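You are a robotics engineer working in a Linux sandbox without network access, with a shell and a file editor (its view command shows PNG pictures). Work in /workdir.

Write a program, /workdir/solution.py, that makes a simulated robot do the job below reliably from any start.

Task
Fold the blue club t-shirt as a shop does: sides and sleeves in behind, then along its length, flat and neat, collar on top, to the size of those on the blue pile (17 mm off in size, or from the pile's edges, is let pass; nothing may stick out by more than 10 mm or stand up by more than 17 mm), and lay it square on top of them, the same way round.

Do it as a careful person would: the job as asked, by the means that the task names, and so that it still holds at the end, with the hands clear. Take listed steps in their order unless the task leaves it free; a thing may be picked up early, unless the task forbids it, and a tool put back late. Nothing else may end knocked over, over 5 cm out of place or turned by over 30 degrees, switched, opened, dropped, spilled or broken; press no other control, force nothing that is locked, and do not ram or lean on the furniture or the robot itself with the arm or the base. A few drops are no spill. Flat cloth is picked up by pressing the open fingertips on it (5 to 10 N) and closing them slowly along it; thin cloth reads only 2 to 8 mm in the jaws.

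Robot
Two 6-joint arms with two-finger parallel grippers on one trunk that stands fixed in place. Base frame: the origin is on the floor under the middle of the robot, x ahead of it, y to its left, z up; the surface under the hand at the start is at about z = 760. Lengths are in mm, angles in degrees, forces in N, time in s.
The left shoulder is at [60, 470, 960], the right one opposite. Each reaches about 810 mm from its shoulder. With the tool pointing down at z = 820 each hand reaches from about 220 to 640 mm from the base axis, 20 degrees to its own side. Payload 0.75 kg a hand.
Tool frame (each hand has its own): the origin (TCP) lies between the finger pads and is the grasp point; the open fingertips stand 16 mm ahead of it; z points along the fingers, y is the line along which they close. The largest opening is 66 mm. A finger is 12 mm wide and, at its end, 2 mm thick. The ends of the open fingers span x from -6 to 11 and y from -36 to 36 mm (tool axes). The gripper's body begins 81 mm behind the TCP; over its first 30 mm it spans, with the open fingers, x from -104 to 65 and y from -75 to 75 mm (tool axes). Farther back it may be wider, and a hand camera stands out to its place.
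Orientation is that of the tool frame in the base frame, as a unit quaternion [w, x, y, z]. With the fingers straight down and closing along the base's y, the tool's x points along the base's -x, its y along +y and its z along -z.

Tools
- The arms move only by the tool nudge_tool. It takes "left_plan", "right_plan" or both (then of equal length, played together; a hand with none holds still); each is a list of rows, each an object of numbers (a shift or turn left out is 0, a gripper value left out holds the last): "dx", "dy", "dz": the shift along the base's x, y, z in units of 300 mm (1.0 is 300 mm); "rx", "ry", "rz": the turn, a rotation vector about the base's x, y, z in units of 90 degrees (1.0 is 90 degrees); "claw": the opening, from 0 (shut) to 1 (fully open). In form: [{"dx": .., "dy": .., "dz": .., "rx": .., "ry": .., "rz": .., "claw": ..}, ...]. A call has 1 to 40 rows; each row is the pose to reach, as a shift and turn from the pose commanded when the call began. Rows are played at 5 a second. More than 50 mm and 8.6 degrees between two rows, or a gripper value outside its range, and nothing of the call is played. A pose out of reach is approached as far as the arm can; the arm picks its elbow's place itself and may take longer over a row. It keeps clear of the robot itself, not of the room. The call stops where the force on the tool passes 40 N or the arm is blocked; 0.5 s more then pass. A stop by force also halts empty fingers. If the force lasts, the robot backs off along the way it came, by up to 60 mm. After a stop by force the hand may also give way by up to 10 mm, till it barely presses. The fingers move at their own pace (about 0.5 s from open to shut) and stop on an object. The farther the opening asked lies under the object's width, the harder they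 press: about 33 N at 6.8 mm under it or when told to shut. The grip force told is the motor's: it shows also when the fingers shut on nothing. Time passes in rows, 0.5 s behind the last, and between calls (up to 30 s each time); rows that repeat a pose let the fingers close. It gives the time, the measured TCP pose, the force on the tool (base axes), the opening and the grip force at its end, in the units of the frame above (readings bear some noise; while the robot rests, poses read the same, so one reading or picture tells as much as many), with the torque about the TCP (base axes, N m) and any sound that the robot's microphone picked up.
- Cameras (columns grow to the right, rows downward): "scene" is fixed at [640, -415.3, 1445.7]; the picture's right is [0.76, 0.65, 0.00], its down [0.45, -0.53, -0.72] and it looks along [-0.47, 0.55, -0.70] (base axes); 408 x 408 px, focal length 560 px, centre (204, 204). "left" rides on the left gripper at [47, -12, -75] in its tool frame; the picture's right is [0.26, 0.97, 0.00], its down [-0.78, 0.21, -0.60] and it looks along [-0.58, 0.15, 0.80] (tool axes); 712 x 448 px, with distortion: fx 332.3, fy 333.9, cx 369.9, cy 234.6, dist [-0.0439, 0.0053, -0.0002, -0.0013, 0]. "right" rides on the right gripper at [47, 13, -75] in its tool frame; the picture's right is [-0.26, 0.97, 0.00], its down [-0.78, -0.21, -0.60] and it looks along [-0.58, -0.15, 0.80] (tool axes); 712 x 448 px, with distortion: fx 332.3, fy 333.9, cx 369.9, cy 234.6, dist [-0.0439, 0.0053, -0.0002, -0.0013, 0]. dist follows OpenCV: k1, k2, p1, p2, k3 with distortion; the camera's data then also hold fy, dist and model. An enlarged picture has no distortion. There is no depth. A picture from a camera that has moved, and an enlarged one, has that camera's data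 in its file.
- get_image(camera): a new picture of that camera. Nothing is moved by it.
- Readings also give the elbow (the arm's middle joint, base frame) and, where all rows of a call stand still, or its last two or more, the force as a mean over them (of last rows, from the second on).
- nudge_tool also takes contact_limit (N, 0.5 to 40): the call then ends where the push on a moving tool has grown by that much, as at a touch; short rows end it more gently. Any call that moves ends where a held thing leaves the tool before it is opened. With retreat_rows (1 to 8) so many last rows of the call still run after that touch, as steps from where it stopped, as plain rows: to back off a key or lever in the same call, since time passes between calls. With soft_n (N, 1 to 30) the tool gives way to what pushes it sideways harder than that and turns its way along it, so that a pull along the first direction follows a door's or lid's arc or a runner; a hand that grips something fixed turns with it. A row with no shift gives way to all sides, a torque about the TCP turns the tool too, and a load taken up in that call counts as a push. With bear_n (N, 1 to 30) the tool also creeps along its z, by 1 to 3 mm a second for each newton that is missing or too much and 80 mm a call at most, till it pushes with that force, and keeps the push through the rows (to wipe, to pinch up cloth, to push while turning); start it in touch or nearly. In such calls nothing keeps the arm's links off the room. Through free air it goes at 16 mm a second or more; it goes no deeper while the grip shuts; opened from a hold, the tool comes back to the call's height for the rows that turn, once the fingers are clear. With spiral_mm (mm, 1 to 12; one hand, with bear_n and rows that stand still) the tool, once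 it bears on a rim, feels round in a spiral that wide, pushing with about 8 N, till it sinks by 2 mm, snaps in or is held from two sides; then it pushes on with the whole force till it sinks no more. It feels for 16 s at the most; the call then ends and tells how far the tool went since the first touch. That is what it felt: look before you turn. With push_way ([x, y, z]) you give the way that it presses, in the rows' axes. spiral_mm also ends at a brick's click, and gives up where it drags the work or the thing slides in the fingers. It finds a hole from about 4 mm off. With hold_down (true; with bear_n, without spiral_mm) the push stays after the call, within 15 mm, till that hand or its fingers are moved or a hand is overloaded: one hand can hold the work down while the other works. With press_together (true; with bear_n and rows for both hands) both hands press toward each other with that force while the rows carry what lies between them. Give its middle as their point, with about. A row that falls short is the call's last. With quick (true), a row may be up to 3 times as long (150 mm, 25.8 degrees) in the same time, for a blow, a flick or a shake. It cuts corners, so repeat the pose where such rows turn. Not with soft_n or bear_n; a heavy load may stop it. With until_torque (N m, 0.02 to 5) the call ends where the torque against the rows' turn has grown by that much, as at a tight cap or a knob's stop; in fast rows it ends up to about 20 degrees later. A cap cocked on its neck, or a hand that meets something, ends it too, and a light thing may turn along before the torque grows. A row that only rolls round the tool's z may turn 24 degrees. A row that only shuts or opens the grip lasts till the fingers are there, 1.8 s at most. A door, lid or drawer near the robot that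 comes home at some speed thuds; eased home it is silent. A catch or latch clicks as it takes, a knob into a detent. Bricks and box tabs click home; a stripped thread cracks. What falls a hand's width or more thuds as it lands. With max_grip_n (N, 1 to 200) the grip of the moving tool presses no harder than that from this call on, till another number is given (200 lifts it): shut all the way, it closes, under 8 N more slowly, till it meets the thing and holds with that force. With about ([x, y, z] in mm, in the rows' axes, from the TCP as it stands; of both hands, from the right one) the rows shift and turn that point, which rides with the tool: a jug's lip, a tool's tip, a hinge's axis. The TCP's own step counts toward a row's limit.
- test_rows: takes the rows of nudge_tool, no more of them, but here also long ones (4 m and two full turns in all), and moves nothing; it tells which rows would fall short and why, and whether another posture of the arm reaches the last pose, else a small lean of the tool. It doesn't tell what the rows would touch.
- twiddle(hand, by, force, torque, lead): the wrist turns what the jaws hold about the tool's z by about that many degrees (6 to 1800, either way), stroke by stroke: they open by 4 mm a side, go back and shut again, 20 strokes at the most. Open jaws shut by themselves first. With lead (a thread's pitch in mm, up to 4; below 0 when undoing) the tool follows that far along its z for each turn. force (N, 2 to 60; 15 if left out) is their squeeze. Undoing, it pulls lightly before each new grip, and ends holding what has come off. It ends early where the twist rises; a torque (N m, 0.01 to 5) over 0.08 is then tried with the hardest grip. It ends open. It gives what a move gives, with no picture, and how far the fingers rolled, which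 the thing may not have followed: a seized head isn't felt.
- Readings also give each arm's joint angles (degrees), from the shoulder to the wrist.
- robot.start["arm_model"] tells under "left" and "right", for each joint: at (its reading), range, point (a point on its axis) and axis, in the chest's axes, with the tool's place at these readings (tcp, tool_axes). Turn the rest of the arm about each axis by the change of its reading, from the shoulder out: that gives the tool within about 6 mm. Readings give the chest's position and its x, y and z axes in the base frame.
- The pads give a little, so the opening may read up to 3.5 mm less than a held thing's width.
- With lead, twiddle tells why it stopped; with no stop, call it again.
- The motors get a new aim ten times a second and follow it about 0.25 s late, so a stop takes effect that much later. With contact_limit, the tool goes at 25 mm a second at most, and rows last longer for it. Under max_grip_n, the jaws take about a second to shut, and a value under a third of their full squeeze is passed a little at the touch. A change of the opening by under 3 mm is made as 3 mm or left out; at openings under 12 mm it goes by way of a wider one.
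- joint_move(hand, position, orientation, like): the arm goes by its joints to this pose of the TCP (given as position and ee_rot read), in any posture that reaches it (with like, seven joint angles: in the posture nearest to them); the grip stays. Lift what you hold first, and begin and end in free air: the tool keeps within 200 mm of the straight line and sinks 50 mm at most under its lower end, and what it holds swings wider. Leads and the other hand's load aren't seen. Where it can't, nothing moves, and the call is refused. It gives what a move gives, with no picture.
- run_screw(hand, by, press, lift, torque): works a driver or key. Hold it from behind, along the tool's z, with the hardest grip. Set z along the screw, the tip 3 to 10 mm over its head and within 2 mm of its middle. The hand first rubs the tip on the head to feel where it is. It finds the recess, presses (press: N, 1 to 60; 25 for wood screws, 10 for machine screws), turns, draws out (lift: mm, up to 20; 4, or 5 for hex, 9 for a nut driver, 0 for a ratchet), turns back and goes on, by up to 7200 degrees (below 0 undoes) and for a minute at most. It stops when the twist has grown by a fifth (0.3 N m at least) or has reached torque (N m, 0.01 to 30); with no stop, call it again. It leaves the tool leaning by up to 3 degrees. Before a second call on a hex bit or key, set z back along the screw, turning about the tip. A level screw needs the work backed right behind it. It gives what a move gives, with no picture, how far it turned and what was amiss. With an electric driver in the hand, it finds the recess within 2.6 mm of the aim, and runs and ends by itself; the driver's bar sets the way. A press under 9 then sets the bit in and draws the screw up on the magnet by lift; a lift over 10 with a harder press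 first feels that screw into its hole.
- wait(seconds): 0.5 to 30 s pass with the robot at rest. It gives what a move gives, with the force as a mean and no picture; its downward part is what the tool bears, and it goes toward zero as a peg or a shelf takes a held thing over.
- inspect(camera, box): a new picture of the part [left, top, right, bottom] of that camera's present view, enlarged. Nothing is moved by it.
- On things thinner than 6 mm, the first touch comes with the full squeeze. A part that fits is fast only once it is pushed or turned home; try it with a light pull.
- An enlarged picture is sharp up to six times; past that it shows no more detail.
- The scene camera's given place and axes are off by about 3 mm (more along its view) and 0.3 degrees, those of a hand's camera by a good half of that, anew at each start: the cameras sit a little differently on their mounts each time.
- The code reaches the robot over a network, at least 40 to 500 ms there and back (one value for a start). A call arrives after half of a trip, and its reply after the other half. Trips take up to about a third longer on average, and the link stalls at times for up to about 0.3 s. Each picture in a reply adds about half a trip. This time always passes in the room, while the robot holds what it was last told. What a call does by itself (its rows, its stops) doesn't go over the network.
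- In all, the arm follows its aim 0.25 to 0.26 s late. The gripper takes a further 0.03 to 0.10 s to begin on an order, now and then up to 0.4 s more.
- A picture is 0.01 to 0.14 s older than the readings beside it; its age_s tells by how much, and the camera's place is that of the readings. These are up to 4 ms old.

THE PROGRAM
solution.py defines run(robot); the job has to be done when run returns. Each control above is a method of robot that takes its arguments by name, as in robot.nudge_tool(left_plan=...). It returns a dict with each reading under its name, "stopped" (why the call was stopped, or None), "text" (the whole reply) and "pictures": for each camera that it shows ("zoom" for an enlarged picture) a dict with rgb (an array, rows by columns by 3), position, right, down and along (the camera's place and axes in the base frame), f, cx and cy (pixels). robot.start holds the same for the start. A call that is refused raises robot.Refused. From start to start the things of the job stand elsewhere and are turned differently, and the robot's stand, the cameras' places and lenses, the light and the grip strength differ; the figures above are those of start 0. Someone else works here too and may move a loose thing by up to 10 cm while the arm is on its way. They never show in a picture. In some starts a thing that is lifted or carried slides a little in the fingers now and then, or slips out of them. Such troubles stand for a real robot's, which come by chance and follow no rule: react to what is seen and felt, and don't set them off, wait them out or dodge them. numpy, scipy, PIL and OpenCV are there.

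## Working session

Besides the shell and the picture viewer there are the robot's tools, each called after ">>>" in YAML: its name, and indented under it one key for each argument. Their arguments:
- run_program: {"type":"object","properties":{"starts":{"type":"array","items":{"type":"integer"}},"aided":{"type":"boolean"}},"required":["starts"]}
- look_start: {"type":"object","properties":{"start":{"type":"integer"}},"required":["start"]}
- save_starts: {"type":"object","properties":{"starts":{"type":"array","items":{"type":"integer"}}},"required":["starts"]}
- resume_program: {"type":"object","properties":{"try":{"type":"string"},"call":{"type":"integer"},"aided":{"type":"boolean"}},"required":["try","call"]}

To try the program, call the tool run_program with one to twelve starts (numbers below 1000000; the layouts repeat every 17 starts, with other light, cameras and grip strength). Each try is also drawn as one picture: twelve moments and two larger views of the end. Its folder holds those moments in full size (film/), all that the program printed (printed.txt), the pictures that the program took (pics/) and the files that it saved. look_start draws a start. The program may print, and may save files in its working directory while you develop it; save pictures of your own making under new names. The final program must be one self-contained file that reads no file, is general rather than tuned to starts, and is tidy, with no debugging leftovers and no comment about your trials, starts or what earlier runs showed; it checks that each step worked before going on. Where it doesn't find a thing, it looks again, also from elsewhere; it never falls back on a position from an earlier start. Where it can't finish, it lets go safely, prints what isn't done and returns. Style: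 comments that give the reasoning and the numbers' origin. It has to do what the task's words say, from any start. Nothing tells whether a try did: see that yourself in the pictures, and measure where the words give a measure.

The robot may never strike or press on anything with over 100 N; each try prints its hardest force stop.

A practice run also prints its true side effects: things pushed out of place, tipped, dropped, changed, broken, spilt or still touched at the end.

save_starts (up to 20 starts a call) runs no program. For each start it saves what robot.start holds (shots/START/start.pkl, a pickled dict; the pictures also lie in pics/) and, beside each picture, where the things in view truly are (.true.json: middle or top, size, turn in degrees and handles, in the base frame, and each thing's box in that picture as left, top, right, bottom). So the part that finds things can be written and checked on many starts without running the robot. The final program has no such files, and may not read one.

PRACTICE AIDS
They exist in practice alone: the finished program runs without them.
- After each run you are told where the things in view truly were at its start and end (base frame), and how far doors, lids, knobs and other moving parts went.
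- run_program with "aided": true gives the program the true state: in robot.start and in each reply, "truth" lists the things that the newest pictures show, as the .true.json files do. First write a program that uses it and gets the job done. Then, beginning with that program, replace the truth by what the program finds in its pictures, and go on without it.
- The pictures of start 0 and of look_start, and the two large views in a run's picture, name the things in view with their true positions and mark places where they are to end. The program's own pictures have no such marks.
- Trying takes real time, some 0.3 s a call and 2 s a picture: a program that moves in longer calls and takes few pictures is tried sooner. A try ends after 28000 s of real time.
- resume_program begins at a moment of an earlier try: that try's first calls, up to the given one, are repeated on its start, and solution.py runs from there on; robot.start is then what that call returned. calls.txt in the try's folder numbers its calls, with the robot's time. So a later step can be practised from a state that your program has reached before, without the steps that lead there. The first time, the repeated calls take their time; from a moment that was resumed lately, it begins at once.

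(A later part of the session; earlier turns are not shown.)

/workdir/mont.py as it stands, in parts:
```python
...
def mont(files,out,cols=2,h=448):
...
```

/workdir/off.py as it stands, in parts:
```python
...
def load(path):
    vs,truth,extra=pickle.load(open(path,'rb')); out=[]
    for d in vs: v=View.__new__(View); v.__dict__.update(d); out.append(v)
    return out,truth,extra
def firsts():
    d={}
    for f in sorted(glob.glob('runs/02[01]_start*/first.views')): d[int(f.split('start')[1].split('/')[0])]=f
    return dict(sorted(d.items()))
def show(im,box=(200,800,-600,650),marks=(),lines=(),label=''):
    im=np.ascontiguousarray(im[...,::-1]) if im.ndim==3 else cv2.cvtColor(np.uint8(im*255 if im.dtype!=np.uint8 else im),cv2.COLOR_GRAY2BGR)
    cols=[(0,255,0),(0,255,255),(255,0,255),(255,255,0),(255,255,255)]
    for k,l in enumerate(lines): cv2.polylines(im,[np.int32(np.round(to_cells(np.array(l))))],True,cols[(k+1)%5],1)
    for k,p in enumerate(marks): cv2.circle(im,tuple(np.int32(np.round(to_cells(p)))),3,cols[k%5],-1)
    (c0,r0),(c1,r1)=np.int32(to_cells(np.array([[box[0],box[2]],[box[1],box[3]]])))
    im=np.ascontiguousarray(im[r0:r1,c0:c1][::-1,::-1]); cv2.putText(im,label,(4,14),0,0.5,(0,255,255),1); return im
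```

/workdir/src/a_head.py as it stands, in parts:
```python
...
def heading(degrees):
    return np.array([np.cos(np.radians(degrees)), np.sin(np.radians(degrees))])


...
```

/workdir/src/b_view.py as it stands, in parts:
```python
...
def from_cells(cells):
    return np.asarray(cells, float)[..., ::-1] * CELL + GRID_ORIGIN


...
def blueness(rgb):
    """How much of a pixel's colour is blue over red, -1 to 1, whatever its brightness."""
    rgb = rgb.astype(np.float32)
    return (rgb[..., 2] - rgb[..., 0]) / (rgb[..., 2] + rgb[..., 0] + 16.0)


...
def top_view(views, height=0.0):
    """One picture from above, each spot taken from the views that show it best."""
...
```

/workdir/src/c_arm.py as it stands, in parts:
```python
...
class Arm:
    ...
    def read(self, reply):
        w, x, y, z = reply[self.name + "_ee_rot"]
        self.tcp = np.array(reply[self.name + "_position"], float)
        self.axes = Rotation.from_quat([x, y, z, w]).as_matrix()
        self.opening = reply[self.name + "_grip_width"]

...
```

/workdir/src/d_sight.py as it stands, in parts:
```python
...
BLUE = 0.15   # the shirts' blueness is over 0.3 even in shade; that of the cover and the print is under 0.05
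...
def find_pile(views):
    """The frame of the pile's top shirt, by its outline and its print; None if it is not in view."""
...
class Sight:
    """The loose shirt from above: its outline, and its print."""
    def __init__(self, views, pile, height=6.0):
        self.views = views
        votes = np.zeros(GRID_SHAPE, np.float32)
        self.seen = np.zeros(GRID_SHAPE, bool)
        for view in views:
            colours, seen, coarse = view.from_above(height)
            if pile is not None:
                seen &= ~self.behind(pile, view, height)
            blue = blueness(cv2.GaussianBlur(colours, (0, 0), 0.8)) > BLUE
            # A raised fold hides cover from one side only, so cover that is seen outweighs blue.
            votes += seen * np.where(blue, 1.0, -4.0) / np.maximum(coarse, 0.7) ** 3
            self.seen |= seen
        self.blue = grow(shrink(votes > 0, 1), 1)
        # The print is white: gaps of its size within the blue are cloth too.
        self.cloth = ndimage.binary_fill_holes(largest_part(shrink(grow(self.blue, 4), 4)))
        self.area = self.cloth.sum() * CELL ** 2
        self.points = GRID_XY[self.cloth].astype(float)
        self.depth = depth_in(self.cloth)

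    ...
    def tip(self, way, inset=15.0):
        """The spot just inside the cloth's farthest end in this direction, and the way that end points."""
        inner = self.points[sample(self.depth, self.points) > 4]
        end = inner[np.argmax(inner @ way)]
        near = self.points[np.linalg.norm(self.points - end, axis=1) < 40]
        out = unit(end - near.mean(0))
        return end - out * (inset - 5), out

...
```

```bash
cd /workdir && cat src/dbg.py xlib.py exp.py off.py mont.py; ls runs; ls runs/021* | head -40
```

```text
import pickle, time, os
np.set_printoptions(precision=1, suppress=True, linewidth=160)
_LOG = dict(n=0, t0=time.time(), truth=None, clock=0)
class Spy:
    def __init__(s, robot):
        s._r = robot; s.start = robot.start; s.Refused = robot.Refused; s.calls = 0
        _LOG['truth'] = robot.start.get('truth')
    def __getattr__(s, name):
        fn = getattr(s._r, name)
        def call(**kw):
            t = time.time(); r = fn(**kw); s.calls += 1; _LOG['calls'] = _LOG.get('calls', 0) + 1
            if r.get('truth'): _LOG['truth'] = r['truth'] + [t for t in _LOG['truth'] or [] if t['name'] not in [u['name'] for u in r['truth']]]
            if 'left_position' in r:
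                _LOG['clock'] = r['clock']
                hs = [h for h in HANDS if h + '_plan' in kw] or HANDS
                extra = [l for l in r['text'].split('\n') if not l.startswith(('left_', 'right_', 'chest', 'clock', 'left joints', 'right joints'))]
                opts = {k: v for k, v in kw.items() if not k.endswith('_plan')}
                print(f"   #{_LOG['calls']} t={r['clock']} real={time.time()-t:.0f} n={len(kw.get(hs[0]+'_plan', []))} {opts or ''}",
                      *[f"{h[0]}:{r[h+'_position']} w={r[h+'_grip_width']} F={r[h+'_ft_force']}" for h in hs], ' | '.join(extra)[:260])
            return r
        return call
def shirt_truth():
    for t in _LOG['truth'] or []:
        if t['name'].startswith('blue'): return t
def save_state(name, obj):
    pickle.dump((obj, _LOG.get('calls', 0)), open(name + '.pkl', 'wb'))
def save_top(name, views, marks=(), height=0.0):
    im, _ = top_view(views, height)
    im = np.ascontiguousarray(im[..., ::-1])
    for k, p in enumerate(marks):
        c = tuple(np.int32(np.round(to_cells(p))))
        cv2.circle(im, c, 3, [(0,255,0),(0,255,255),(255,0,255),(255,255,0),(255,255,255)][k % 5], -1)
    im = np.ascontiguousarray(im[::-1, ::-1])
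    for y in range(-700, 700, 100): cv2.putText(im, str(y), (int(999 - (y + 810) / CELL) - 12, 515), 0, 0.35, (255, 255, 255), 1)
    for x in range(200, 900, 100): cv2.putText(im, str(x), (200, int(519 - (x - 150) / CELL) + 4), 0, 0.35, (255, 255, 255), 1)
    cv2.imwrite(name + '.png', im[40:, 195:930])

def dump_rig(rig, name='state', **extra):
    d = dict(sum=rig.map.sum, weight=rig.map.weight, model=_LOG['model'], calls=_LOG.get('calls', 0), extra=extra,
             arms={h: dict(a.__dict__, aim=a.aim.__dict__) for h, a in rig.arms.items()})
    pickle.dump(d, open(name + '.pkl', 'wb')); print('state', name, 'after call', d['calls'])
def new_rig(robot, path=None):
    robot = Spy(robot)
    if path is None:
        _LOG['model'] = {k: robot.start[k] for k in ('arm_model', 'chest position')}
        return Rig(robot)
    d = pickle.load(open(path, 'rb'))
    _LOG['model'] = d['model']; _LOG['calls'] = d['calls']
    st = dict(robot.start)
    if 'left_position' not in st: st = dict(robot.wait(seconds=0.5))
    st.update(d['model']); robot.start = st
    rig = Rig(robot)
    rig.map = TableMap.__new__(TableMap); rig.map.sum, rig.map.weight = d['sum'], d['weight']
    for h, a in d['arms'].items():
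        if isinstance(a, dict): rig.arms[h].__dict__.update(a); rig.arms[h].aim = Pose(**a['aim'])
        else: rig.arms[h].sightings, rig.arms[h].moves, rig.arms[h].aim = a[0], a[1], Pose(*a[2])
    rig.extra = d['extra']
    return rig
def dump_views(name, views, **extra):
    pickle.dump(([v.__dict__ for v in views], _LOG['truth'], extra), open(name + '.views', 'wb'))
def start_no():
    import re
    m = re.search(r'start(\d+)', os.getcwd()); return int(m.group(1)) if m else -1
import builtins
_F = open('log.txt', 'a', buffering=1) if os.path.basename(os.getcwd()) != 'workdir' else None
def print(*a, **k): builtins.print(*a, **k, file=_F)
def pile_truth():
    T=sorted([t for t in _LOG['truth'] or [] if t['name'].startswith('folded')],key=lambda t:-t['centre'][2])
    return [(np.array(t['centre'][:2]),t['yaw']+90,t['tilt'],t['centre'][2]) for t in T]
def run(robot):
    rig=new_rig(robot); out=[]; rng=np.random.default_rng(start_no())
    send=rig.send
    def spy(rows,**k):
        before={h:(a.tcp,a.axes) for h,a in rig.arms.items()}
        r=send(rows,**k); out.append(dict(before=before,rows=[{h:(p.tip,p.axes) for h,p in row.items()} for row in rows],after={h:(a.tcp,a.axes) for h,a in rig.arms.items()},q={h:r[h+'_joint angles'] for h in HANDS},F={h:r[h+'_ft_force'] for h in HANDS})); return r
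    rig.send=spy
    for k in range(24):
        T={h:at((rng.uniform(330,600),s*rng.uniform(120,380)),rng.uniform(110,230)) for h,s in zip(HANDS,(1,-1))}
        rig.go({h:rig.arms[h].upright(T[h],66) for h in HANDS},step=[42,20,10][k%3])
        if k%2: rig.grip(HANDS,66)
        for j in range(3):
            if k%4>1: T={h:T[h]+[0,0,-15] for h in HANDS}
            rig.settle(T,0.0,1)
    pickle.dump(out,open('lag.pkl','wb'))
# offline helpers
import pickle,sys,glob,time,os
exec(''.join(open(f).read() for f in sorted(glob.glob('src/[a-z]_*.py'))))
from mont import mont
np.set_printoptions(precision=1,suppress=True,linewidth=170)
def load(path):
    vs,truth,extra=pickle.load(open(path,'rb')); out=[]
    for d in vs: v=View.__new__(View); v.__dict__.update(d); out.append(v)
    return out,truth,extra
def firsts():
    d={}
    for f in sorted(glob.glob('runs/02[01]_start*/first.views')): d[int(f.split('start')[1].split('/')[0])]=f
    return dict(sorted(d.items()))
def show(im,box=(200,800,-600,650),marks=(),lines=(),label=''):
    im=np.ascontiguousarray(im[...,::-1]) if im.ndim==3 else cv2.cvtColor(np.uint8(im*255 if im.dtype!=np.uint8 else im),cv2.COLOR_GRAY2BGR)
    cols=[(0,255,0),(0,255,255),(255,0,255),(255,255,0),(255,255,255)]
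    for k,l in enumerate(lines): cv2.polylines(im,[np.int32(np.round(to_cells(np.array(l))))],True,cols[(k+1)%5],1)
    for k,p in enumerate(marks): cv2.circle(im,tuple(np.int32(np.round(to_cells(p)))),3,cols[k%5],-1)
    (c0,r0),(c1,r1)=np.int32(to_cells(np.array([[box[0],box[2]],[box[1],box[3]]])))
    im=np.ascontiguousarray(im[r0:r1,c0:c1][::-1,::-1]); cv2.putText(im,label,(4,14),0,0.5,(0,255,255),1); return im
import sys,cv2,numpy as np,os
def mont(files,out,cols=2,h=448):
    ims=[]
    for f in files:
        i=cv2.imread(f) if isinstance(f,str) else f
        i=cv2.resize(i,(int(i.shape[1]*h/i.shape[0]),h),interpolation=cv2.INTER_AREA if i.shape[0]>h else cv2.INTER_LINEAR)
        if isinstance(f,str): cv2.putText(i,os.path.basename(f)[:-4],(4,16),0,0.5,(0,255,255),1)
        ims.append(i)
    w=max(i.shape[1] for i in ims)
    ims=[np.pad(i,((0,0),(0,w-i.shape[1]),(0,0))) for i in ims]
    while len(ims)%cols: ims.append(ims[0]*0)
    cv2.imwrite(out,np.vstack([np.hstack(ims[k:k+cols]) for k in range(0,len(ims),cols)]))
if __name__=='__main__':
    mont(sys.argv[3:],'v/m.png',int(sys.argv[1]),int(sys.argv[2]))
002_start1
003_start0
004_start0
004_start7
005_start0
005_start7
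006_start0
006_start12
006_start6
006_start7
006_start8
006_start9
007_start0
007_start12
007_start6
007_start7
008_start12
009_start12
010_start12
011_start12
012_start12
013_start12
014_start12
015_start0
015_start12
015_start5
016_start12
017_start11
017_start6
017_start9
018_start12
019_start12
020_start0
020_start1
020_start10
020_start11
020_start2
020_start3
020_start4
020_start5
020_start6
020_start7
020_start8
020_start9
021_start0
021_start12
021_start13
021_start14
021_start15
021_start16
021_start7
022_start3
022_start9
runs/021_start0:
calls.txt
film
film.png
first.views
log.txt
pics
pile.views
printed.txt
solution.py

runs/021_start12:
calls.txt
film
film.png
first.views
log.txt
pics
pile.views
printed.txt
solution.py

runs/021_start13:
calls.txt
film
film.png
first.views
log.txt
pics
pile.views
printed.txt
solution.py

runs/021_start14:
calls.txt
film
film.png
first.views
log.txt
pics
```

```bash
cd /workdir && cat old_xlib.py; echo -------; sed -n '/^def run/,$p' runs/021_start0/solution.py; echo ------; sed -n '/^def run/,$p' runs/019_start12/solution.py
```

```text
SIDE={'left':1,'right':-1}
def setup(rig):
    robot=rig.robot
    views=[View(robot.start['pictures']['scene'],'scene')]+[rig.view(h,robot.start['pictures'][h]) for h in HANDS]
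    for x,y,lean,f in ((330,230,0,-15),(420,160,15,-30)):
        rig.go({'left':Pose([x,y,1110],tool_axes(f,lean),66),'right':Pose([x,-y,1110],tool_axes(-f,lean),66)})
        views+=[rig.look(h) for h in HANDS]
    rig.map=TableMap(views)
    for h,v in zip(HANDS,views[-2:]): rig.arms[h].note(v)
    return views
def U(rig,h,tip,opening=None,turn=0): return rig.arms[h].upright(np.array(tip,float),opening,turn)
def survey(rig,name,marks=(),height=8,n=2):
    views=[]
    for L,R in (([330,100,1080],[330,-300,1080]),([400,130,1050],[420,-230,1050]))[:n]:
        rig.go({'left':Pose(L,tool_axes(-40,-6),66),'right':Pose(R,tool_axes(15,-6),66)})
        views+=[rig.look(h) for h in HANDS]
    t=shirt_truth()
    if t: print(name,t); marks=list(marks)+t['own_corners']+[t['neck']]
    save_top(name,views,marks,height)
    return views
def peek(rig,h,target,place):
    d=np.array(target,float)-place
    lean=90+np.degrees(np.arctan2(d[2],norm(d[:2])))-25
    rig.go({h:Pose(place,tool_axes(bearing(d),lean),66)})
    return rig.look(h)
def pinch2(rig,poses,opening=44,bear=4,hover=60,low=6):
    rig.go({h:P.shifted(UP*hover,66) for h,P in poses.items()})
    for h in poses: rig.look(h)
    rig.go({h:P.shifted(UP*20,opening) for h,P in poses.items()})
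    rig.settle({h:P.tip+UP*20 for h,P in poses.items()},3,2)
    off={h:(P.tip+UP*low-rig.pose(h).tip) for h,P in poses.items()}
    base={h:Pose(rig.aimed(h).tip+off[h],P.axes,opening) for h,P in poses.items()}
    rig.go(base,step=14)
    print('low',{h:rig.pose(h).tip-P.tip for h,P in poses.items()})
    kw=dict(bear_n=bear) if bear else {}
    if bear:
        rig.play({h:[rig.aimed(h)]*3 for h in base},**kw)
        print('pressed',{h:rig.pose(h).tip-P.tip for h,P in poses.items()})
    for h in poses: rig.robot.get_image(camera=h)
    rig.play({h:[rig.aimed(h).shifted(0,0)] for h in base},**kw)
    for h in poses: rig.robot.get_image(camera=h)
    print('shut',{h:(rig.pose(h).tip-P.tip,rig.arms[h].opening) for h,P in poses.items()})
def tr(rig,cam='left'):
    t=shirt_truth(); return np.array(t['own_corners']+[t['neck']]),t
def letgo(rig,hs=HANDS,o=30):
    rig.go({h:[rig.aimed(h).shifted(0,o),rig.aimed(h).shifted(UP*90,o)] for h in hs})
def pairp(rig,*ws):
    P=[{'left':U(rig,'left',at(a,za)),'right':U(rig,'right',at(b,zb))} for a,za,b,zb in ws]
    return {h:[p[h] for p in P] for h in HANDS}
def arc(rig,ends,h_end=18,n=8,rise=0.75,facing=None):
    paths={}
    for h,q in ends.items():
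        P=rig.pose(h); p=P.tip; q=at(q,h_end); r=norm((q-p)[:2])/2
        path=[]
        for a in np.linspace(0,np.pi,n+1)[1:]:
            s=(1-np.cos(a))/2; tip=p+(q-p)*s+UP*rise*r*np.sin(a)
            f=bearing(-P.axes[:,0]) if facing is None else facing[h]
            path.append(Pose(tip,tool_axes(f)))
        paths[h]=path
    rig.go(paths,step=30)
    rig.settle({h:at(q,h_end) for h,q in ends.items()})
    print('arc end',{h:rig.pose(h).tip-at(q,h_end) for h,q in ends.items()})
def roll_over(rig,ends,apex,h_end,facing=None,step=20):
    """low fold path: up to the apex at a third of the way, level, down in the last quarter"""
    paths={}
    for h,q in ends.items():
        P=rig.pose(h); p=P.tip; q=at(q,h_end[h]); f=bearing(-P.axes[:,0]) if facing is None else facing[h]
        paths[h]=[Pose(np.r_[(p+(q-p)*s)[:2],TABLE_Z+z],tool_axes(f)) for s,z in ((0.12,apex[h]*0.55),(0.35,apex[h]),(0.6,apex[h]),(0.85,(apex[h]+h_end[h])/2),(1,h_end[h]))]
    rig.go(paths,step=step)
    rig.settle({h:at(q,h_end[h]) for h,q in ends.items()},3,2)
    print('roll end',{h:rig.pose(h).tip-at(q,h_end[h]) for h,q in ends.items()})
def pinch3(rig,poses,opening=44,hover=55,low=2,pics=True):
    rig.go({h:P.shifted(UP*hover,66) for h,P in poses.items()})
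    for h in poses: rig.look(h)
    rig.go({h:P.shifted(UP*(low+26),opening) for h,P in poses.items()})
    rig.settle({h:P.tip+UP*(low+20) for h,P in poses.items()},2,1)
    print('over',{h:rig.pose(h).tip-P.tip for h,P in poses.items()})
    rig.settle({h:P.tip+UP*low for h,P in poses.items()},2,1)
    print('low',{h:rig.pose(h).tip-P.tip for h,P in poses.items()})
    if pics: [rig.robot.get_image(camera=h) for h in poses]
    rig.play({h:[rig.aimed(h).shifted(0,0)] for h in poses})
    if pics: [rig.robot.get_image(camera=h) for h in poses]
    print('shut',{h:(rig.pose(h).tip-P.tip,rig.arms[h].opening) for h,P in poses.items()})
def leanp(rig,h,tip,facing,lean): 
    return rig.arms[h].leaned(Pose(tip,tool_axes(facing,lean)),facing)[0]
def pile_truth():
    T=sorted([t for t in _LOG['truth'] if t['name'].startswith('folded')],key=lambda t:-t['centre'][2])
    return [(np.array(t['centre'][:2]),t['yaw']+90,t['tilt'],t['centre'][2]) for t in T]
def tuck(rig,pts,inward,extra,opening=30,facing={'left':-90,'right':90}):
    poses={h:rig.arms[h].level(at(p),facing[h]) for h,p in pts.items()}
    pinch3(rig,poses,opening=opening,low=2)
    F={h:bearing(-P.axes[:,0]) for h,P in poses.items()}
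    p={h:rig.pose(h).tip[:2] for h in pts}
    def path(ws): return {h:[Pose(at(p[h]+inward*s,z),tool_axes(F[h])) for s,z in ws] for h in pts}
    rig.go(path(((8,45),(45,115),(100,160),(140,170))),step=25,stay=2)
    rig.robot.get_image(camera='scene'); print(tr(rig))
    rig.go(path(((135,145),(90,100),(40,52),(5,22),(-extra,12))),step=18)
    rig.settle({h:at(p[h]-inward*extra,12) for h in pts},3,1)
    for h in pts: rig.robot.get_image(camera=h)
    letgo(rig)
-------
def run(robot):
    rig=new_rig(robot); robot=rig.robot
    T0=robot.start['truth']
    views=[View(robot.start['pictures']['scene'],'scene')]+[rig.view(h,robot.start['pictures'][h]) for h in HANDS]
    def go(d):
        rig.go(d); print('err',{h:rig.pose(h).tip-P.tip for h,P in d.items()},{h:rig.arms[h].offset*[1,1,1,57,57,57] for h in d})
    for L,R in ((((370,170,410),-60,10),((332,-410,435),108,-12)),(((290,350,420),-15,-4),((374,-300,400),10,-8))):
        go({h:Pose(at(p[:2],p[2]),tool_axes(f,l),66) for h,(p,f,l) in zip(HANDS,(L,R))})
        views+=[rig.look(h) for h in HANDS]
    t=time.process_time(); rig.map=TableMap(views); print('map',time.process_time()-t,[v.located for v in views])
    for h,v in zip(HANDS,views[-2:]): rig.arms[h].note(v)
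    dump_views('first',views,start=T0)
    c,a,_,_=pile_truth()[0]; pv=[]
    for off,f,h in (((-30,0),0,330),((0,20),-60,330)):
        go({'left':Pose(at(c+off,h),tool_axes(f,-10),66)}); pv.append(rig.look('left')); print(pv[-1].located)
    dump_views('pile',pv)
    rng=np.random.default_rng(start_no())
    for k in range(5):
        T={h:at((rng.uniform(330,600),s*rng.uniform(200,420)),rng.uniform(130,260)) for h,s in zip(HANDS,(1,-1))}
        go({h:rig.arms[h].within_reach(rig.arms[h].upright(T[h],66)) for h in HANDS})
        rig.settle(T,1.0,1); print('   settled',{h:rig.pose(h).tip-T[h] for h in HANDS})
------
def run(robot):
    rig=new_rig(robot,'/workdir/runs/013_start12/held.pkl')
    L,R=rig.arms['left'],rig.arms['right']
    rig.go(pairp(rig,((265,55),22,(235,-258),55)),step=20); letgo(rig)
    survey(rig,'flat',n=1); dump_rig(rig,'flat')
    H=np.array([420,66.]); d=unit([0.036,-1]); n=across(d)
    tuck(rig,{'left':H-n*97+d*12,'right':H-n*97+d*388},n,12)
    survey(rig,'fold1',n=1); dump_rig(rig,'fold1')
    K,t=tr(rig); H=K[0][:2]-n*157
    tuck(rig,{'left':H+n*97+d*12,'right':K[4][:2]+n*97-d*33},-n,0)
    survey(rig,'fold2',n=1); dump_rig(rig,'fold2')
```

View /workdir/start0/pics/000_scene.png

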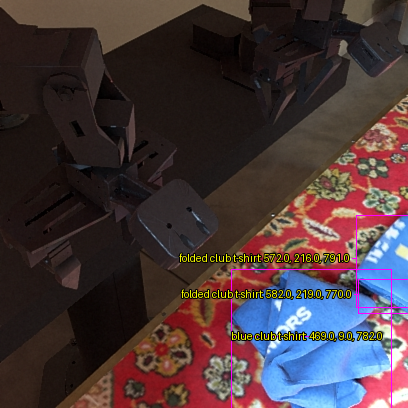

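View /workdir/runs/019_start12/film.png

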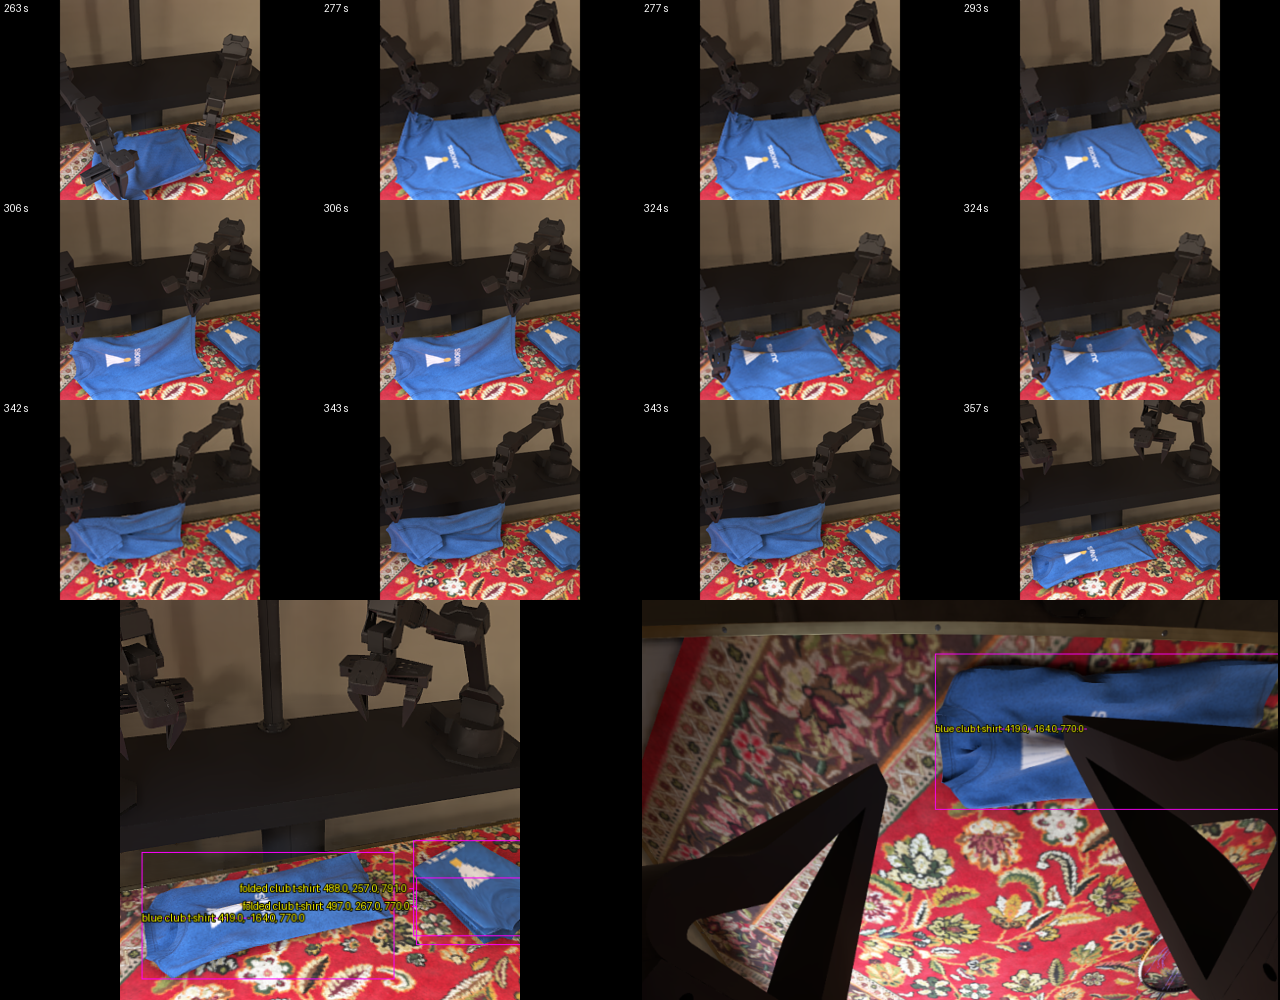

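```bash
cd /workdir && for r in 007_start12 008_start12 009_start12 010_start12 011_start12 012_start12 013_start12; do echo "=== $r"; sed -n '/^def run/,$p' runs/$r/solution.py; done; ls runs/007_start12 runs/006_start0; cat shots/0/pics/*scene*.true.json | head -60
```

```text
=== 007_start12
def run(robot):
    rig=new_rig(robot); setup(rig)
    t=shirt_truth(); c=np.array(t['centre']); p=np.array(t['own_corners'][3])
    p=p+unit((c-p)*[1,1,0])*20
    rig.go({'left':reach(rig,'left',[350,300,1100])})
    pinch2(rig,{'right':reach(rig,'right',at(p))},opening=60,bear=0,low=5,rows=1)
    hang_lay(rig,'right','top1')
    for k in (2,3):
        K,t=tr(rig); i=np.argmax(K[:4,1]); c=np.array(t['centre']); p=K[i]+unit((c-K[i])*[1,1,0])*12
        print('pick',i,p)
        rig.go({'left':reach(rig,'left',[350,300,1100])})
        pinch2(rig,{'right':reach(rig,'right',at(p))},opening=60,bear=4,rows=1)
        hang_lay(rig,'right',f'top{k}')
=== 008_start12
def run(robot):
    rig=new_rig(robot,'/workdir/runs/007_start12/top2.pkl')
    rig.look('left'); K,t=tr(rig); a,b=K[3],K[2]; u=unit((b-a)*[1,1,0]); a=a+u*12; b=b-u*12
    pinch2(rig,{'left':reach(rig,'left',at(a)),'right':reach(rig,'right',at(b))},opening=50,bear=4,rows=1)
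    D=norm((a-b)[:2]); print('D',D)
    def both(x,c,z,d): return {'left':reach(rig,'left',[x,c+d/2,z]),'right':reach(rig,'right',[x,c-d/2,z])}
    def path(*ws): 
        P=[both(*w) for w in ws]; return {h:[p[h] for p in P] for h in HANDS}
    rig.go(path((410,-300,900,D),(430,-140,1220,D)))
    rig.robot.get_image(camera='scene'); print(tr(rig))
    rig.go(path((430,-140,1220,D+15)));
    rig.robot.get_image(camera='scene'); print(tr(rig))
    dump_rig(rig,'hang')
    rig.go(path((690,-140,1170,D+10),(690,-140,1120,D+10),(500,-140,900,D+10),(330,-140,780,D+10)))
    rig.go({h:[rig.aimed(h).shifted(0,66),rig.aimed(h).shifted(UP*100,66)] for h in HANDS})
    survey(rig,'flat'); dump_rig(rig,'flat')
=== 009_start12
def run(robot):
    rig=new_rig(robot,'/workdir/runs/008_start12/flat.pkl')
    for name,way in (('hemA',-1),('hemB',1)):
        rig.look('left'); K,t=tr(rig); a,b=K[0],K[1]; u=unit((b-a)*[1,1,0]); n=unit((K[4]-(a+b)/2)*[1,1,0]); a=a+u*10+n*10; b=b-u*10+n*10
        pinch2(rig,{'left':reach(rig,'left',at(a)),'right':reach(rig,'right',at(b))},opening=44,bear=4,rows=1)
        D=norm((a-b)[:2]); print('D',D); D+=8; c=-130
        rig.go(bothp(rig,(a[0]+way*60,c,900,D),(480,c,1220,D)))
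        rig.robot.get_image(camera='scene'); print(tr(rig))
        dump_rig(rig,name+'hang')
        if way<0: rig.go(bothp(rig,(720,c,1200,D),(720,c,1150,D),(510,c,910,D),(315,c,780,D)))
        else: rig.go(bothp(rig,(300,c,1200,D),(300,c,1150,D),(510,c,910,D),(680,c,785,D)))
        letgo(rig)
        survey(rig,name); dump_rig(rig,name)
=== 010_start12
def run(robot):
    rig=new_rig(robot,'/workdir/runs/008_start12/flat.pkl')
    for name,way in (('hemA',-1),('hemB',1)):
        rig.look('left'); K,t=tr(rig); a,b=K[0],K[1]; u=unit((b-a)*[1,1,0]); n=unit((K[4]-(a+b)/2)*[1,1,0]); a=a+u*10+n*10; b=b-u*10+n*10
        pinch2(rig,{'left':reach(rig,'left',at(a)),'right':reach(rig,'right',at(b))},opening=44,bear=4,rows=1)
        D=norm((a-b)[:2]); print('D',D); D+=8; c=-130
        rig.go(bothp(rig,(a[0]+way*60,c,900,D),(480,c,1220,D)))
        rig.robot.get_image(camera='scene'); print(tr(rig))
        dump_rig(rig,name+'hang')
        if way<0: rig.go(bothp(rig,(720,c,1200,D),(720,c,1150,D),(510,c,910,D),(315,c,780,D)))
        else: rig.go(bothp(rig,(300,c,1200,D),(300,c,1150,D),(510,c,910,D),(680,c,785,D)))
        letgo(rig)
        survey(rig,name); dump_rig(rig,name)
=== 011_start12
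def run(robot):
    rig=new_rig(robot,'/workdir/runs/010_start12/hemAhang.pkl')
    D=norm(rig.pose('left').tip-rig.pose('right').tip); c=-125
    rig.go(bothp(rig,(290,c,1200,D),(290,c,1150,D),(500,c,900,D),(655,c,790,D)))
    letgo(rig); survey(rig,'hemB'); dump_rig(rig,'hemB')
    K,t=tr(rig); a,b=K[0],K[3]; cen=np.array(t['centre']); a=a+unit((cen-a)*[1,1,0])*12; b=b+unit((cen-b)*[1,1,0])*10
    pinch2(rig,{'left':reach(rig,'left',at(a)),'right':reach(rig,'right',at(b))},opening=44,bear=4,rows=1)
    D=312
    def W(m,ang,z): u=heading(ang)*D/2; return (np.array(m)+u,np.array(m)-u,z)
    rig.go(pairp(rig,W((480,0),0,120),W((470,-30),20,300),W((470,-80),60,480),W((480,-110),100,500)))
    rig.robot.get_image(camera='scene'); print(tr(rig)); dump_rig(rig,'sidehang')
    rig.go(pairp(rig,W((690,-100),105,440),W((680,-100),105,380),W((480,-100),90,150),W((290,-100),78,25)))
    letgo(rig); survey(rig,'side'); dump_rig(rig,'side')
=== 012_start12
def run(robot):
    rig=new_rig(robot,'/workdir/runs/011_start12/side.pkl')
    L,R=rig.arms['left'],rig.arms['right']
    a=np.array([591,19.])+unit([-1,-1])*14; b=np.array([637,-306.])+unit([-1,0.1])*10
    pinch2(rig,{'left':L.level(at(a)),'right':R.level(at(b))})
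    D=norm(a-b)
    def W(a,ang,za,zb=None): a=np.array(a,float); return (a,za,a+heading(ang)*D,za if zb is None else zb)
    rig.go(pairp(rig,W((560,30),-85,150),W((470,50),-88,330),W((380,70),-88,480)))
    rig.robot.get_image(camera='scene'); print(tr(rig))
    rig.go(pairp(rig,W((300,70),-85,470),W((290,70),-82,320,380),W((460,70),-74,150,230),W((570,70),-66,55,130)))
    rig.robot.get_image(camera='scene'); K,t=tr(rig); print(K)
    for h in HANDS: rig.look(h)
    dump_rig(rig,'held')
    K,t=tr(rig)
    d=unit((K[3]-K[0])[:2]); d=rot([0,0,np.radians(15)])[:2,:2]@d; n=across(d); print('d',d,'n',n)
    H=K[0][:2]+n*159
    qa=H+n*(30+10)+d*10; qb=H+n*(-57+10)+d*315
    p={h:rig.pose(h).tip for h in HANDS}
    q={'left':at(qa,20),'right':at(qb,20)}
    rig.go({h:[U(rig,h,p[h]+(q[h]-p[h])*s+UP*u) for s,u in ((0.4,20),(0.75,18),(1,0))] for h in HANDS},step=25)
    rig.settle(q); letgo(rig)
    survey(rig,'fold1',[qa,qb]); dump_rig(rig,'fold1')
=== 013_start12
def run(robot):
    rig=new_rig(robot,'/workdir/runs/012_start12/held.pkl')
    L,R=rig.arms['left'],rig.arms['right']
    def W(x,za,zb): return ((x,55),za,(x,-258),zb)
    rig.go(pairp(rig,W(540,200,273),W(520,430,503),W(655,410,483)),stay=3)
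    print(tr(rig))
    rig.go(pairp(rig,W(650,385,458),W(600,355,428),W(480,245,318),W(350,120,193),W(280,52,125)),step=25)
    rig.robot.get_image(camera='scene'); K,t=tr(rig); print(K)
    for h in HANDS: rig.look(h)
    dump_rig(rig,'held')
    far=K[0][0]; xc=far-157; print('xc',xc)
    p={h:rig.pose(h).tip for h in HANDS}
    q={'left':at((xc-36,p['left'][1]),22),'right':at((xc+42,p['right'][1]),22)}
    rig.go({h:[U(rig,h,p[h]+(q[h]-p[h])*s+UP*u*(1 if h=='right' else 0.5)) for s,u in ((0.4,30),(0.75,30),(1,0))] for h in HANDS},step=20)
    rig.settle(q,3,2); letgo(rig)
    survey(rig,'fold1',list(q.values())); dump_rig(rig,'fold1')
    K,t=tr(rig); a=K[0][:2]+unit([-1,-1])*12; b=K[3][:2]+unit([-1,0.1])*10
    pinch2(rig,{'left':L.level(at(a)),'right':R.level(at(b))})
    p={h:rig.pose(h).tip for h in HANDS}
    arc(rig,{h:(2*(xc+97)-p[h][0],p[h][1]) for h in HANDS},h_end=30)
    letgo(rig); survey(rig,'fold2'); dump_rig(rig,'fold2')
runs/006_start0:
calls.txt
film
film.png
pics
printed.txt
s1.pkl
s2.pkl
solution.py
top1.png

runs/007_start12:
calls.txt
film
film.png
log.txt
pics
printed.txt
solution.py
top1.pkl
top1.png
top2.pkl
top2.png
top3.pkl
top3.png
{"time_s": 0.0, "things": [{"name": "blue club t-shirt", "centre": [469.0, 9.0, 782.0], "corners": [[367.0, -36.0, 771.0], [539.0, -99.0, 765.0], [576.0, 40.0, 775.0], [453.0, 103.0, 777.0]], "top_z": 825.0, "own_corners": [[516.0, 38.0, 763.0], [466.0, 3.0, 762.0], [429.0, 66.0, 761.0], [527.0, -99.0, 762.0]], "lies_open": 0.22, "neck": [428.0, -32.0, 762.0], "box": [231, 269, 391, 408]}, {"name": "folded club t-shirt", "centre": [572.0, 216.0, 791.0], "size": [189.0, 229.0, 21.0], "yaw": -89.0, "tilt": 0, "foot_top_z": [781.0, 802.0], "box": [356, 215, 408, 307]}, {"name": "folded club t-shirt", "centre": [582.0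, 219.0, 770.0], "size": [189.0, 229.0, 21.0], "yaw": -92.0, "tilt": 0, "foot_top_z": [758.0, 782.0], "box": [358, 279, 408, 313]}]}
```

```bash
cd /workdir && python3 mont.py 3 420 runs/007_start0/top?.png runs/007_start6/top?.png runs/007_start7/top?.png runs/007_start12/top?.png; grep -n "def hang_lay" -A22 runs/007_start12/solution.py; ls runs/007_*/top*.png
```

```text
631:def hang_lay(rig,h,name,x=430):
632-    p=rig.pose(h).tip
633-    rig.go({h:[reach(rig,h,p+UP*150),reach(rig,h,[x,-150,1150]),reach(rig,h,[x,-80,1430])]})
634-    if rig.arms[h].opening<0.3: print('EMPTY'); rig.go({h:rig.aimed(h).shifted(0,66)}); return False
635-    peek(rig,'left',[x,-80,1130],np.array([400,350,1100.]))
636-    K,t=tr(rig); print('hanging',rig.pose(h).tip,K,t['corners'])
637-    L=rig.pose(h).tip[2]-min(K[:,2].min(),np.array(t['corners'])[:,2].min())
638-    print('length',L)
639-    rig.go({h:[reach(rig,h,[x,-20,760+L-10]),reach(rig,h,[x,-20-L*0.55,760+L*0.45]),reach(rig,h,[x,-20-L,790])]})
640-    rig.go({h:[rig.aimed(h).shifted(0,66),rig.aimed(h).shifted(UP*100,66)]})
641-    survey(rig,name); dump_rig(rig,name); return True
642-def run(robot):
643-    rig=new_rig(robot); setup(rig)
644-    t=shirt_truth(); c=np.array(t['centre']); p=np.array(t['own_corners'][3])
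645-    p=p+unit((c-p)*[1,1,0])*20
646-    rig.go({'left':reach(rig,'left',[350,300,1100])})
647-    pinch2(rig,{'right':reach(rig,'right',at(p))},opening=60,bear=0,low=5,rows=1)
648-    hang_lay(rig,'right','top1')
649-    for k in (2,3):
650-        K,t=tr(rig); i=np.argmax(K[:4,1]); c=np.array(t['centre']); p=K[i]+unit((c-K[i])*[1,1,0])*12
651-        print('pick',i,p)
652-        rig.go({'left':reach(rig,'left',[350,300,1100])})
653-        pinch2(rig,{'right':reach(rig,'right',at(p))},opening=60,bear=4,rows=1)
runs/007_start0/top1.png
runs/007_start0/top2.png
runs/007_start0/top3.png
runs/007_start12/top1.png
runs/007_start12/top2.png
runs/007_start12/top3.png
runs/007_start6/top1.png
runs/007_start6/top2.png
runs/007_start6/top3.png
runs/007_start7/top1.png
runs/007_start7/top2.png
runs/007_start7/top3.png
```

View /workdir/v/m.png

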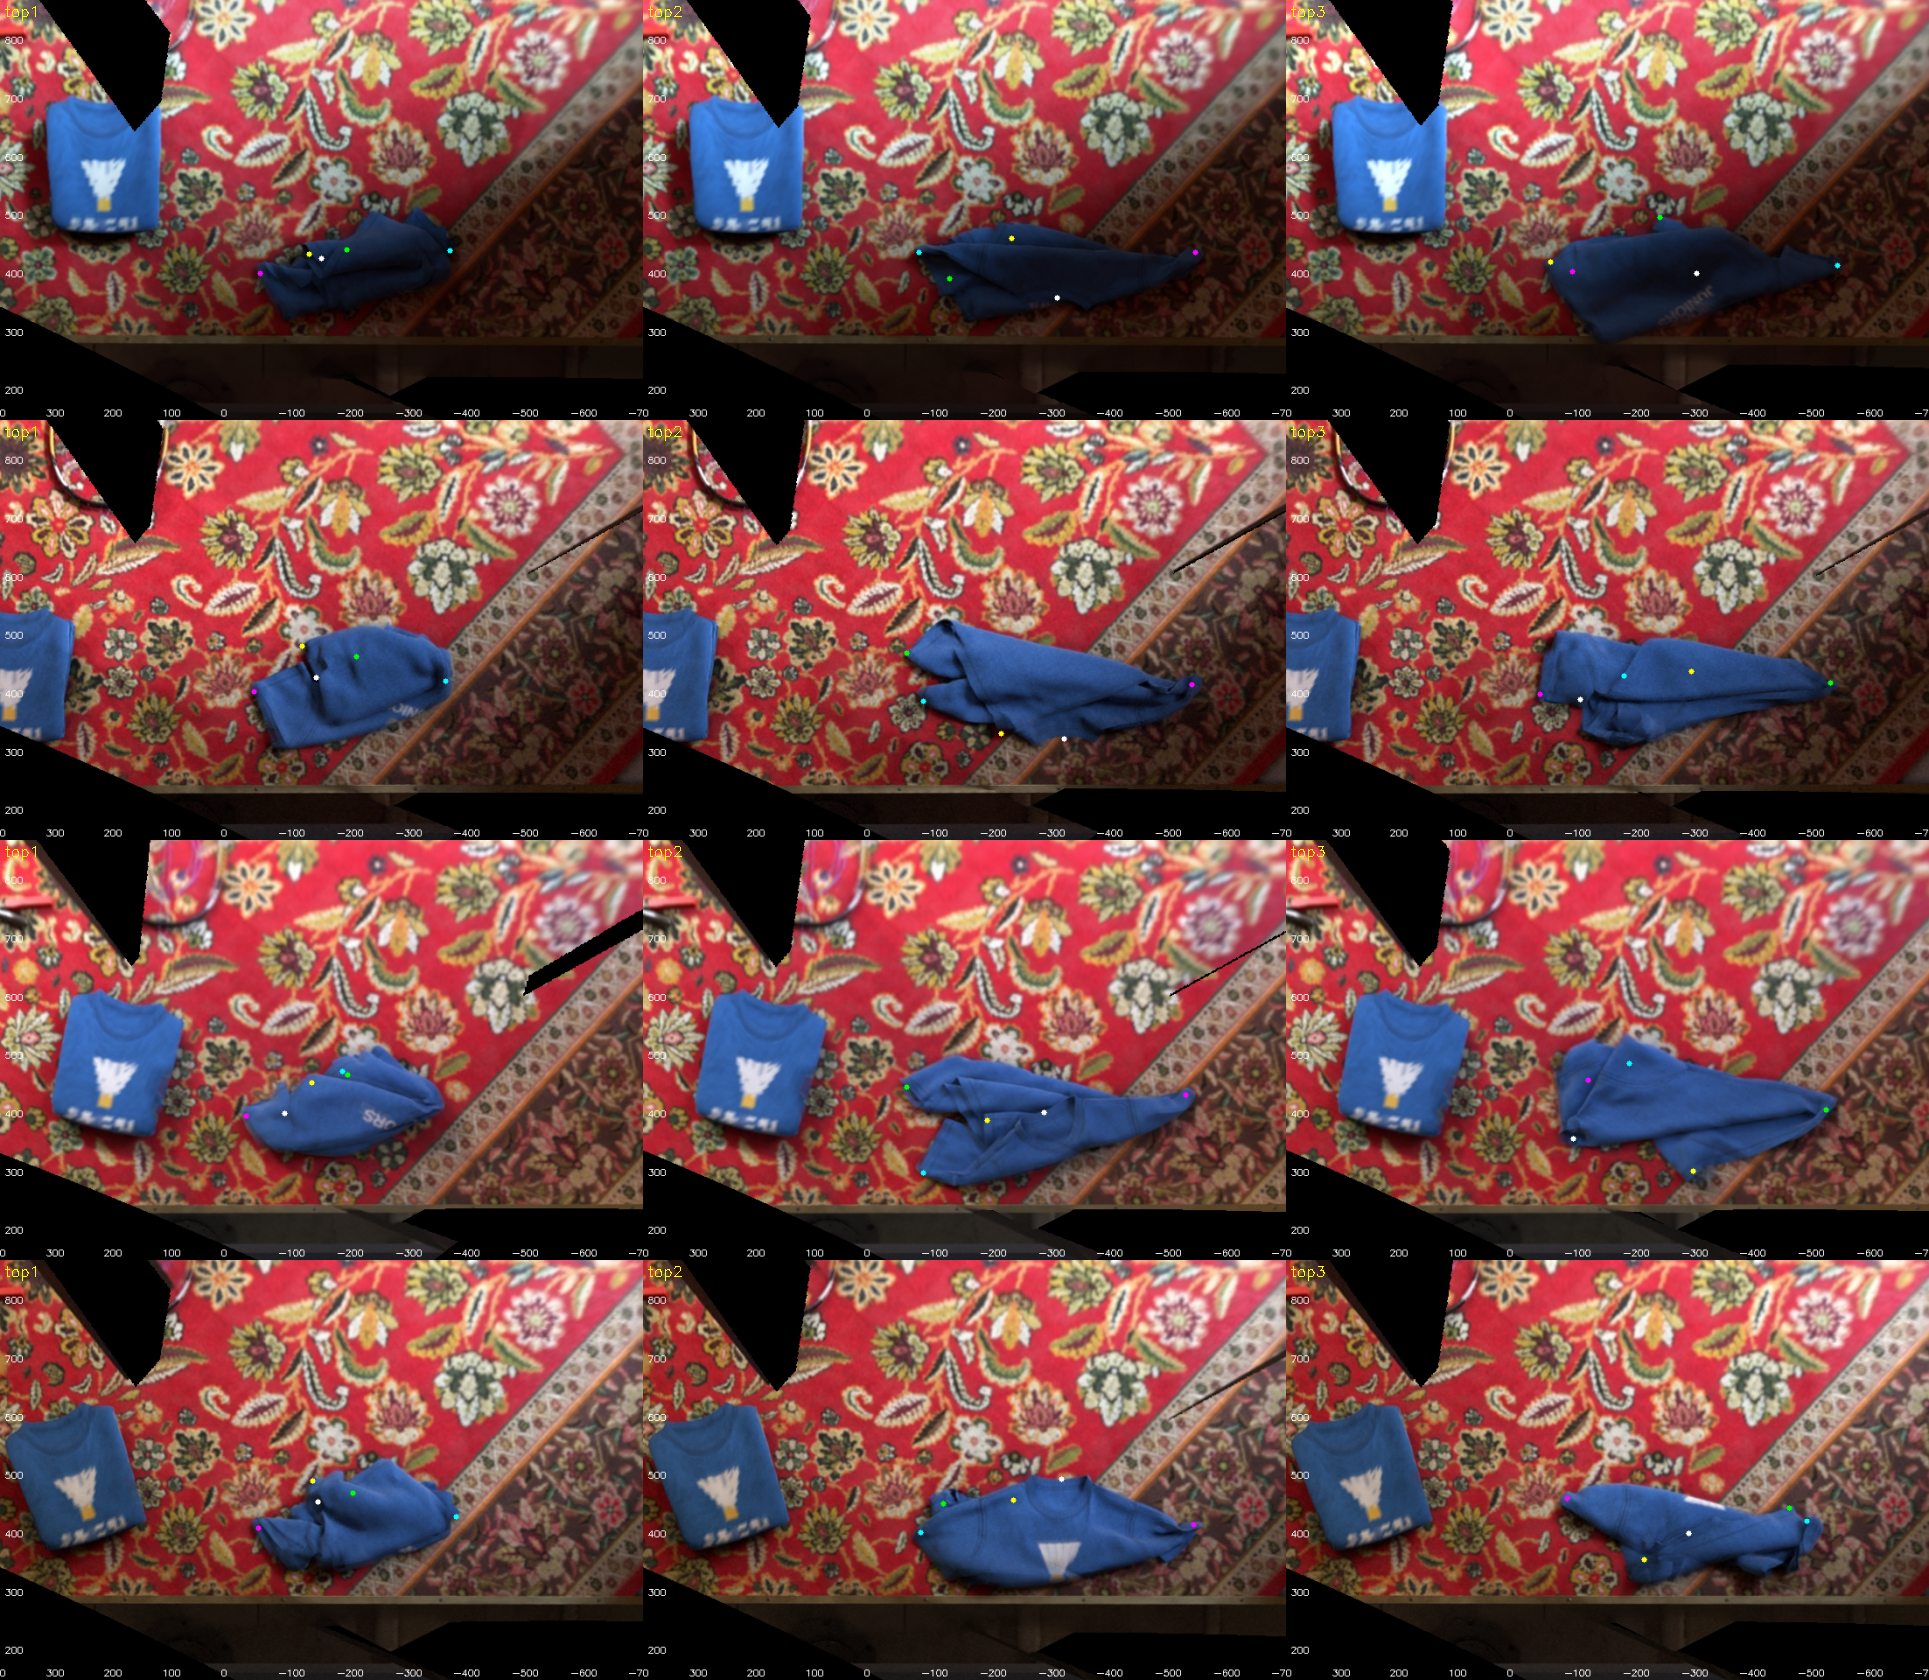

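```bash
cd /workdir && python3 - <<'E'
import re
s=open('src/d_sight.py').read()
s=s.replace('''            blue = blueness(cv2.GaussianBlur(colours, (0, 0), 0.8)) > BLUE
            # A raised fold hides cover from one side only, so cover that is seen outweighs blue.
            votes += seen * np.where(blue, 1.0, -4.0) / np.maximum(coarse, 0.7) ** 3
''','''            tint = blueness(cv2.GaussianBlur(colours, (0, 0), 0.8))
            # A raised fold hides the cover from one side only, so red that is seen outweighs blue.
            # Grey may be cover, but also print, deep shade or an arm.
            vote = np.where(tint > BLUE, 1.0, np.where(tint < -0.25, -4.0, -0.9 * (colours.max(2) > 60)))
            votes += seen * vote / np.maximum(coarse, 0.7) ** 3
''')
open('src/d_sight.py','w').write(s)
E
cat > t2.py <<'E'
exec(open('off.py').read())
ims=[]
for k,f in firsts().items():
    V,T,ex=load(f); pile=find_pile(V[-2:]+V[3:5])
    s=Sight(V[3:5],pile)
    im,_=top_view(V[3:5],6)
    c=cv2.findContours(s.cloth.astype(np.uint8),cv2.RETR_EXTERNAL,cv2.CHAIN_APPROX_SIMPLE)[0][0][:,0]
    p,o=s.tip(heading(-90))
    ims.append(show(im,(230,680,-350,250),[p,p+o*30],[from_cells(c)],str(k)))
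mont(ims,'v/m.png',5,280)
E
python3 t2.py
```

```text
(no output)
```

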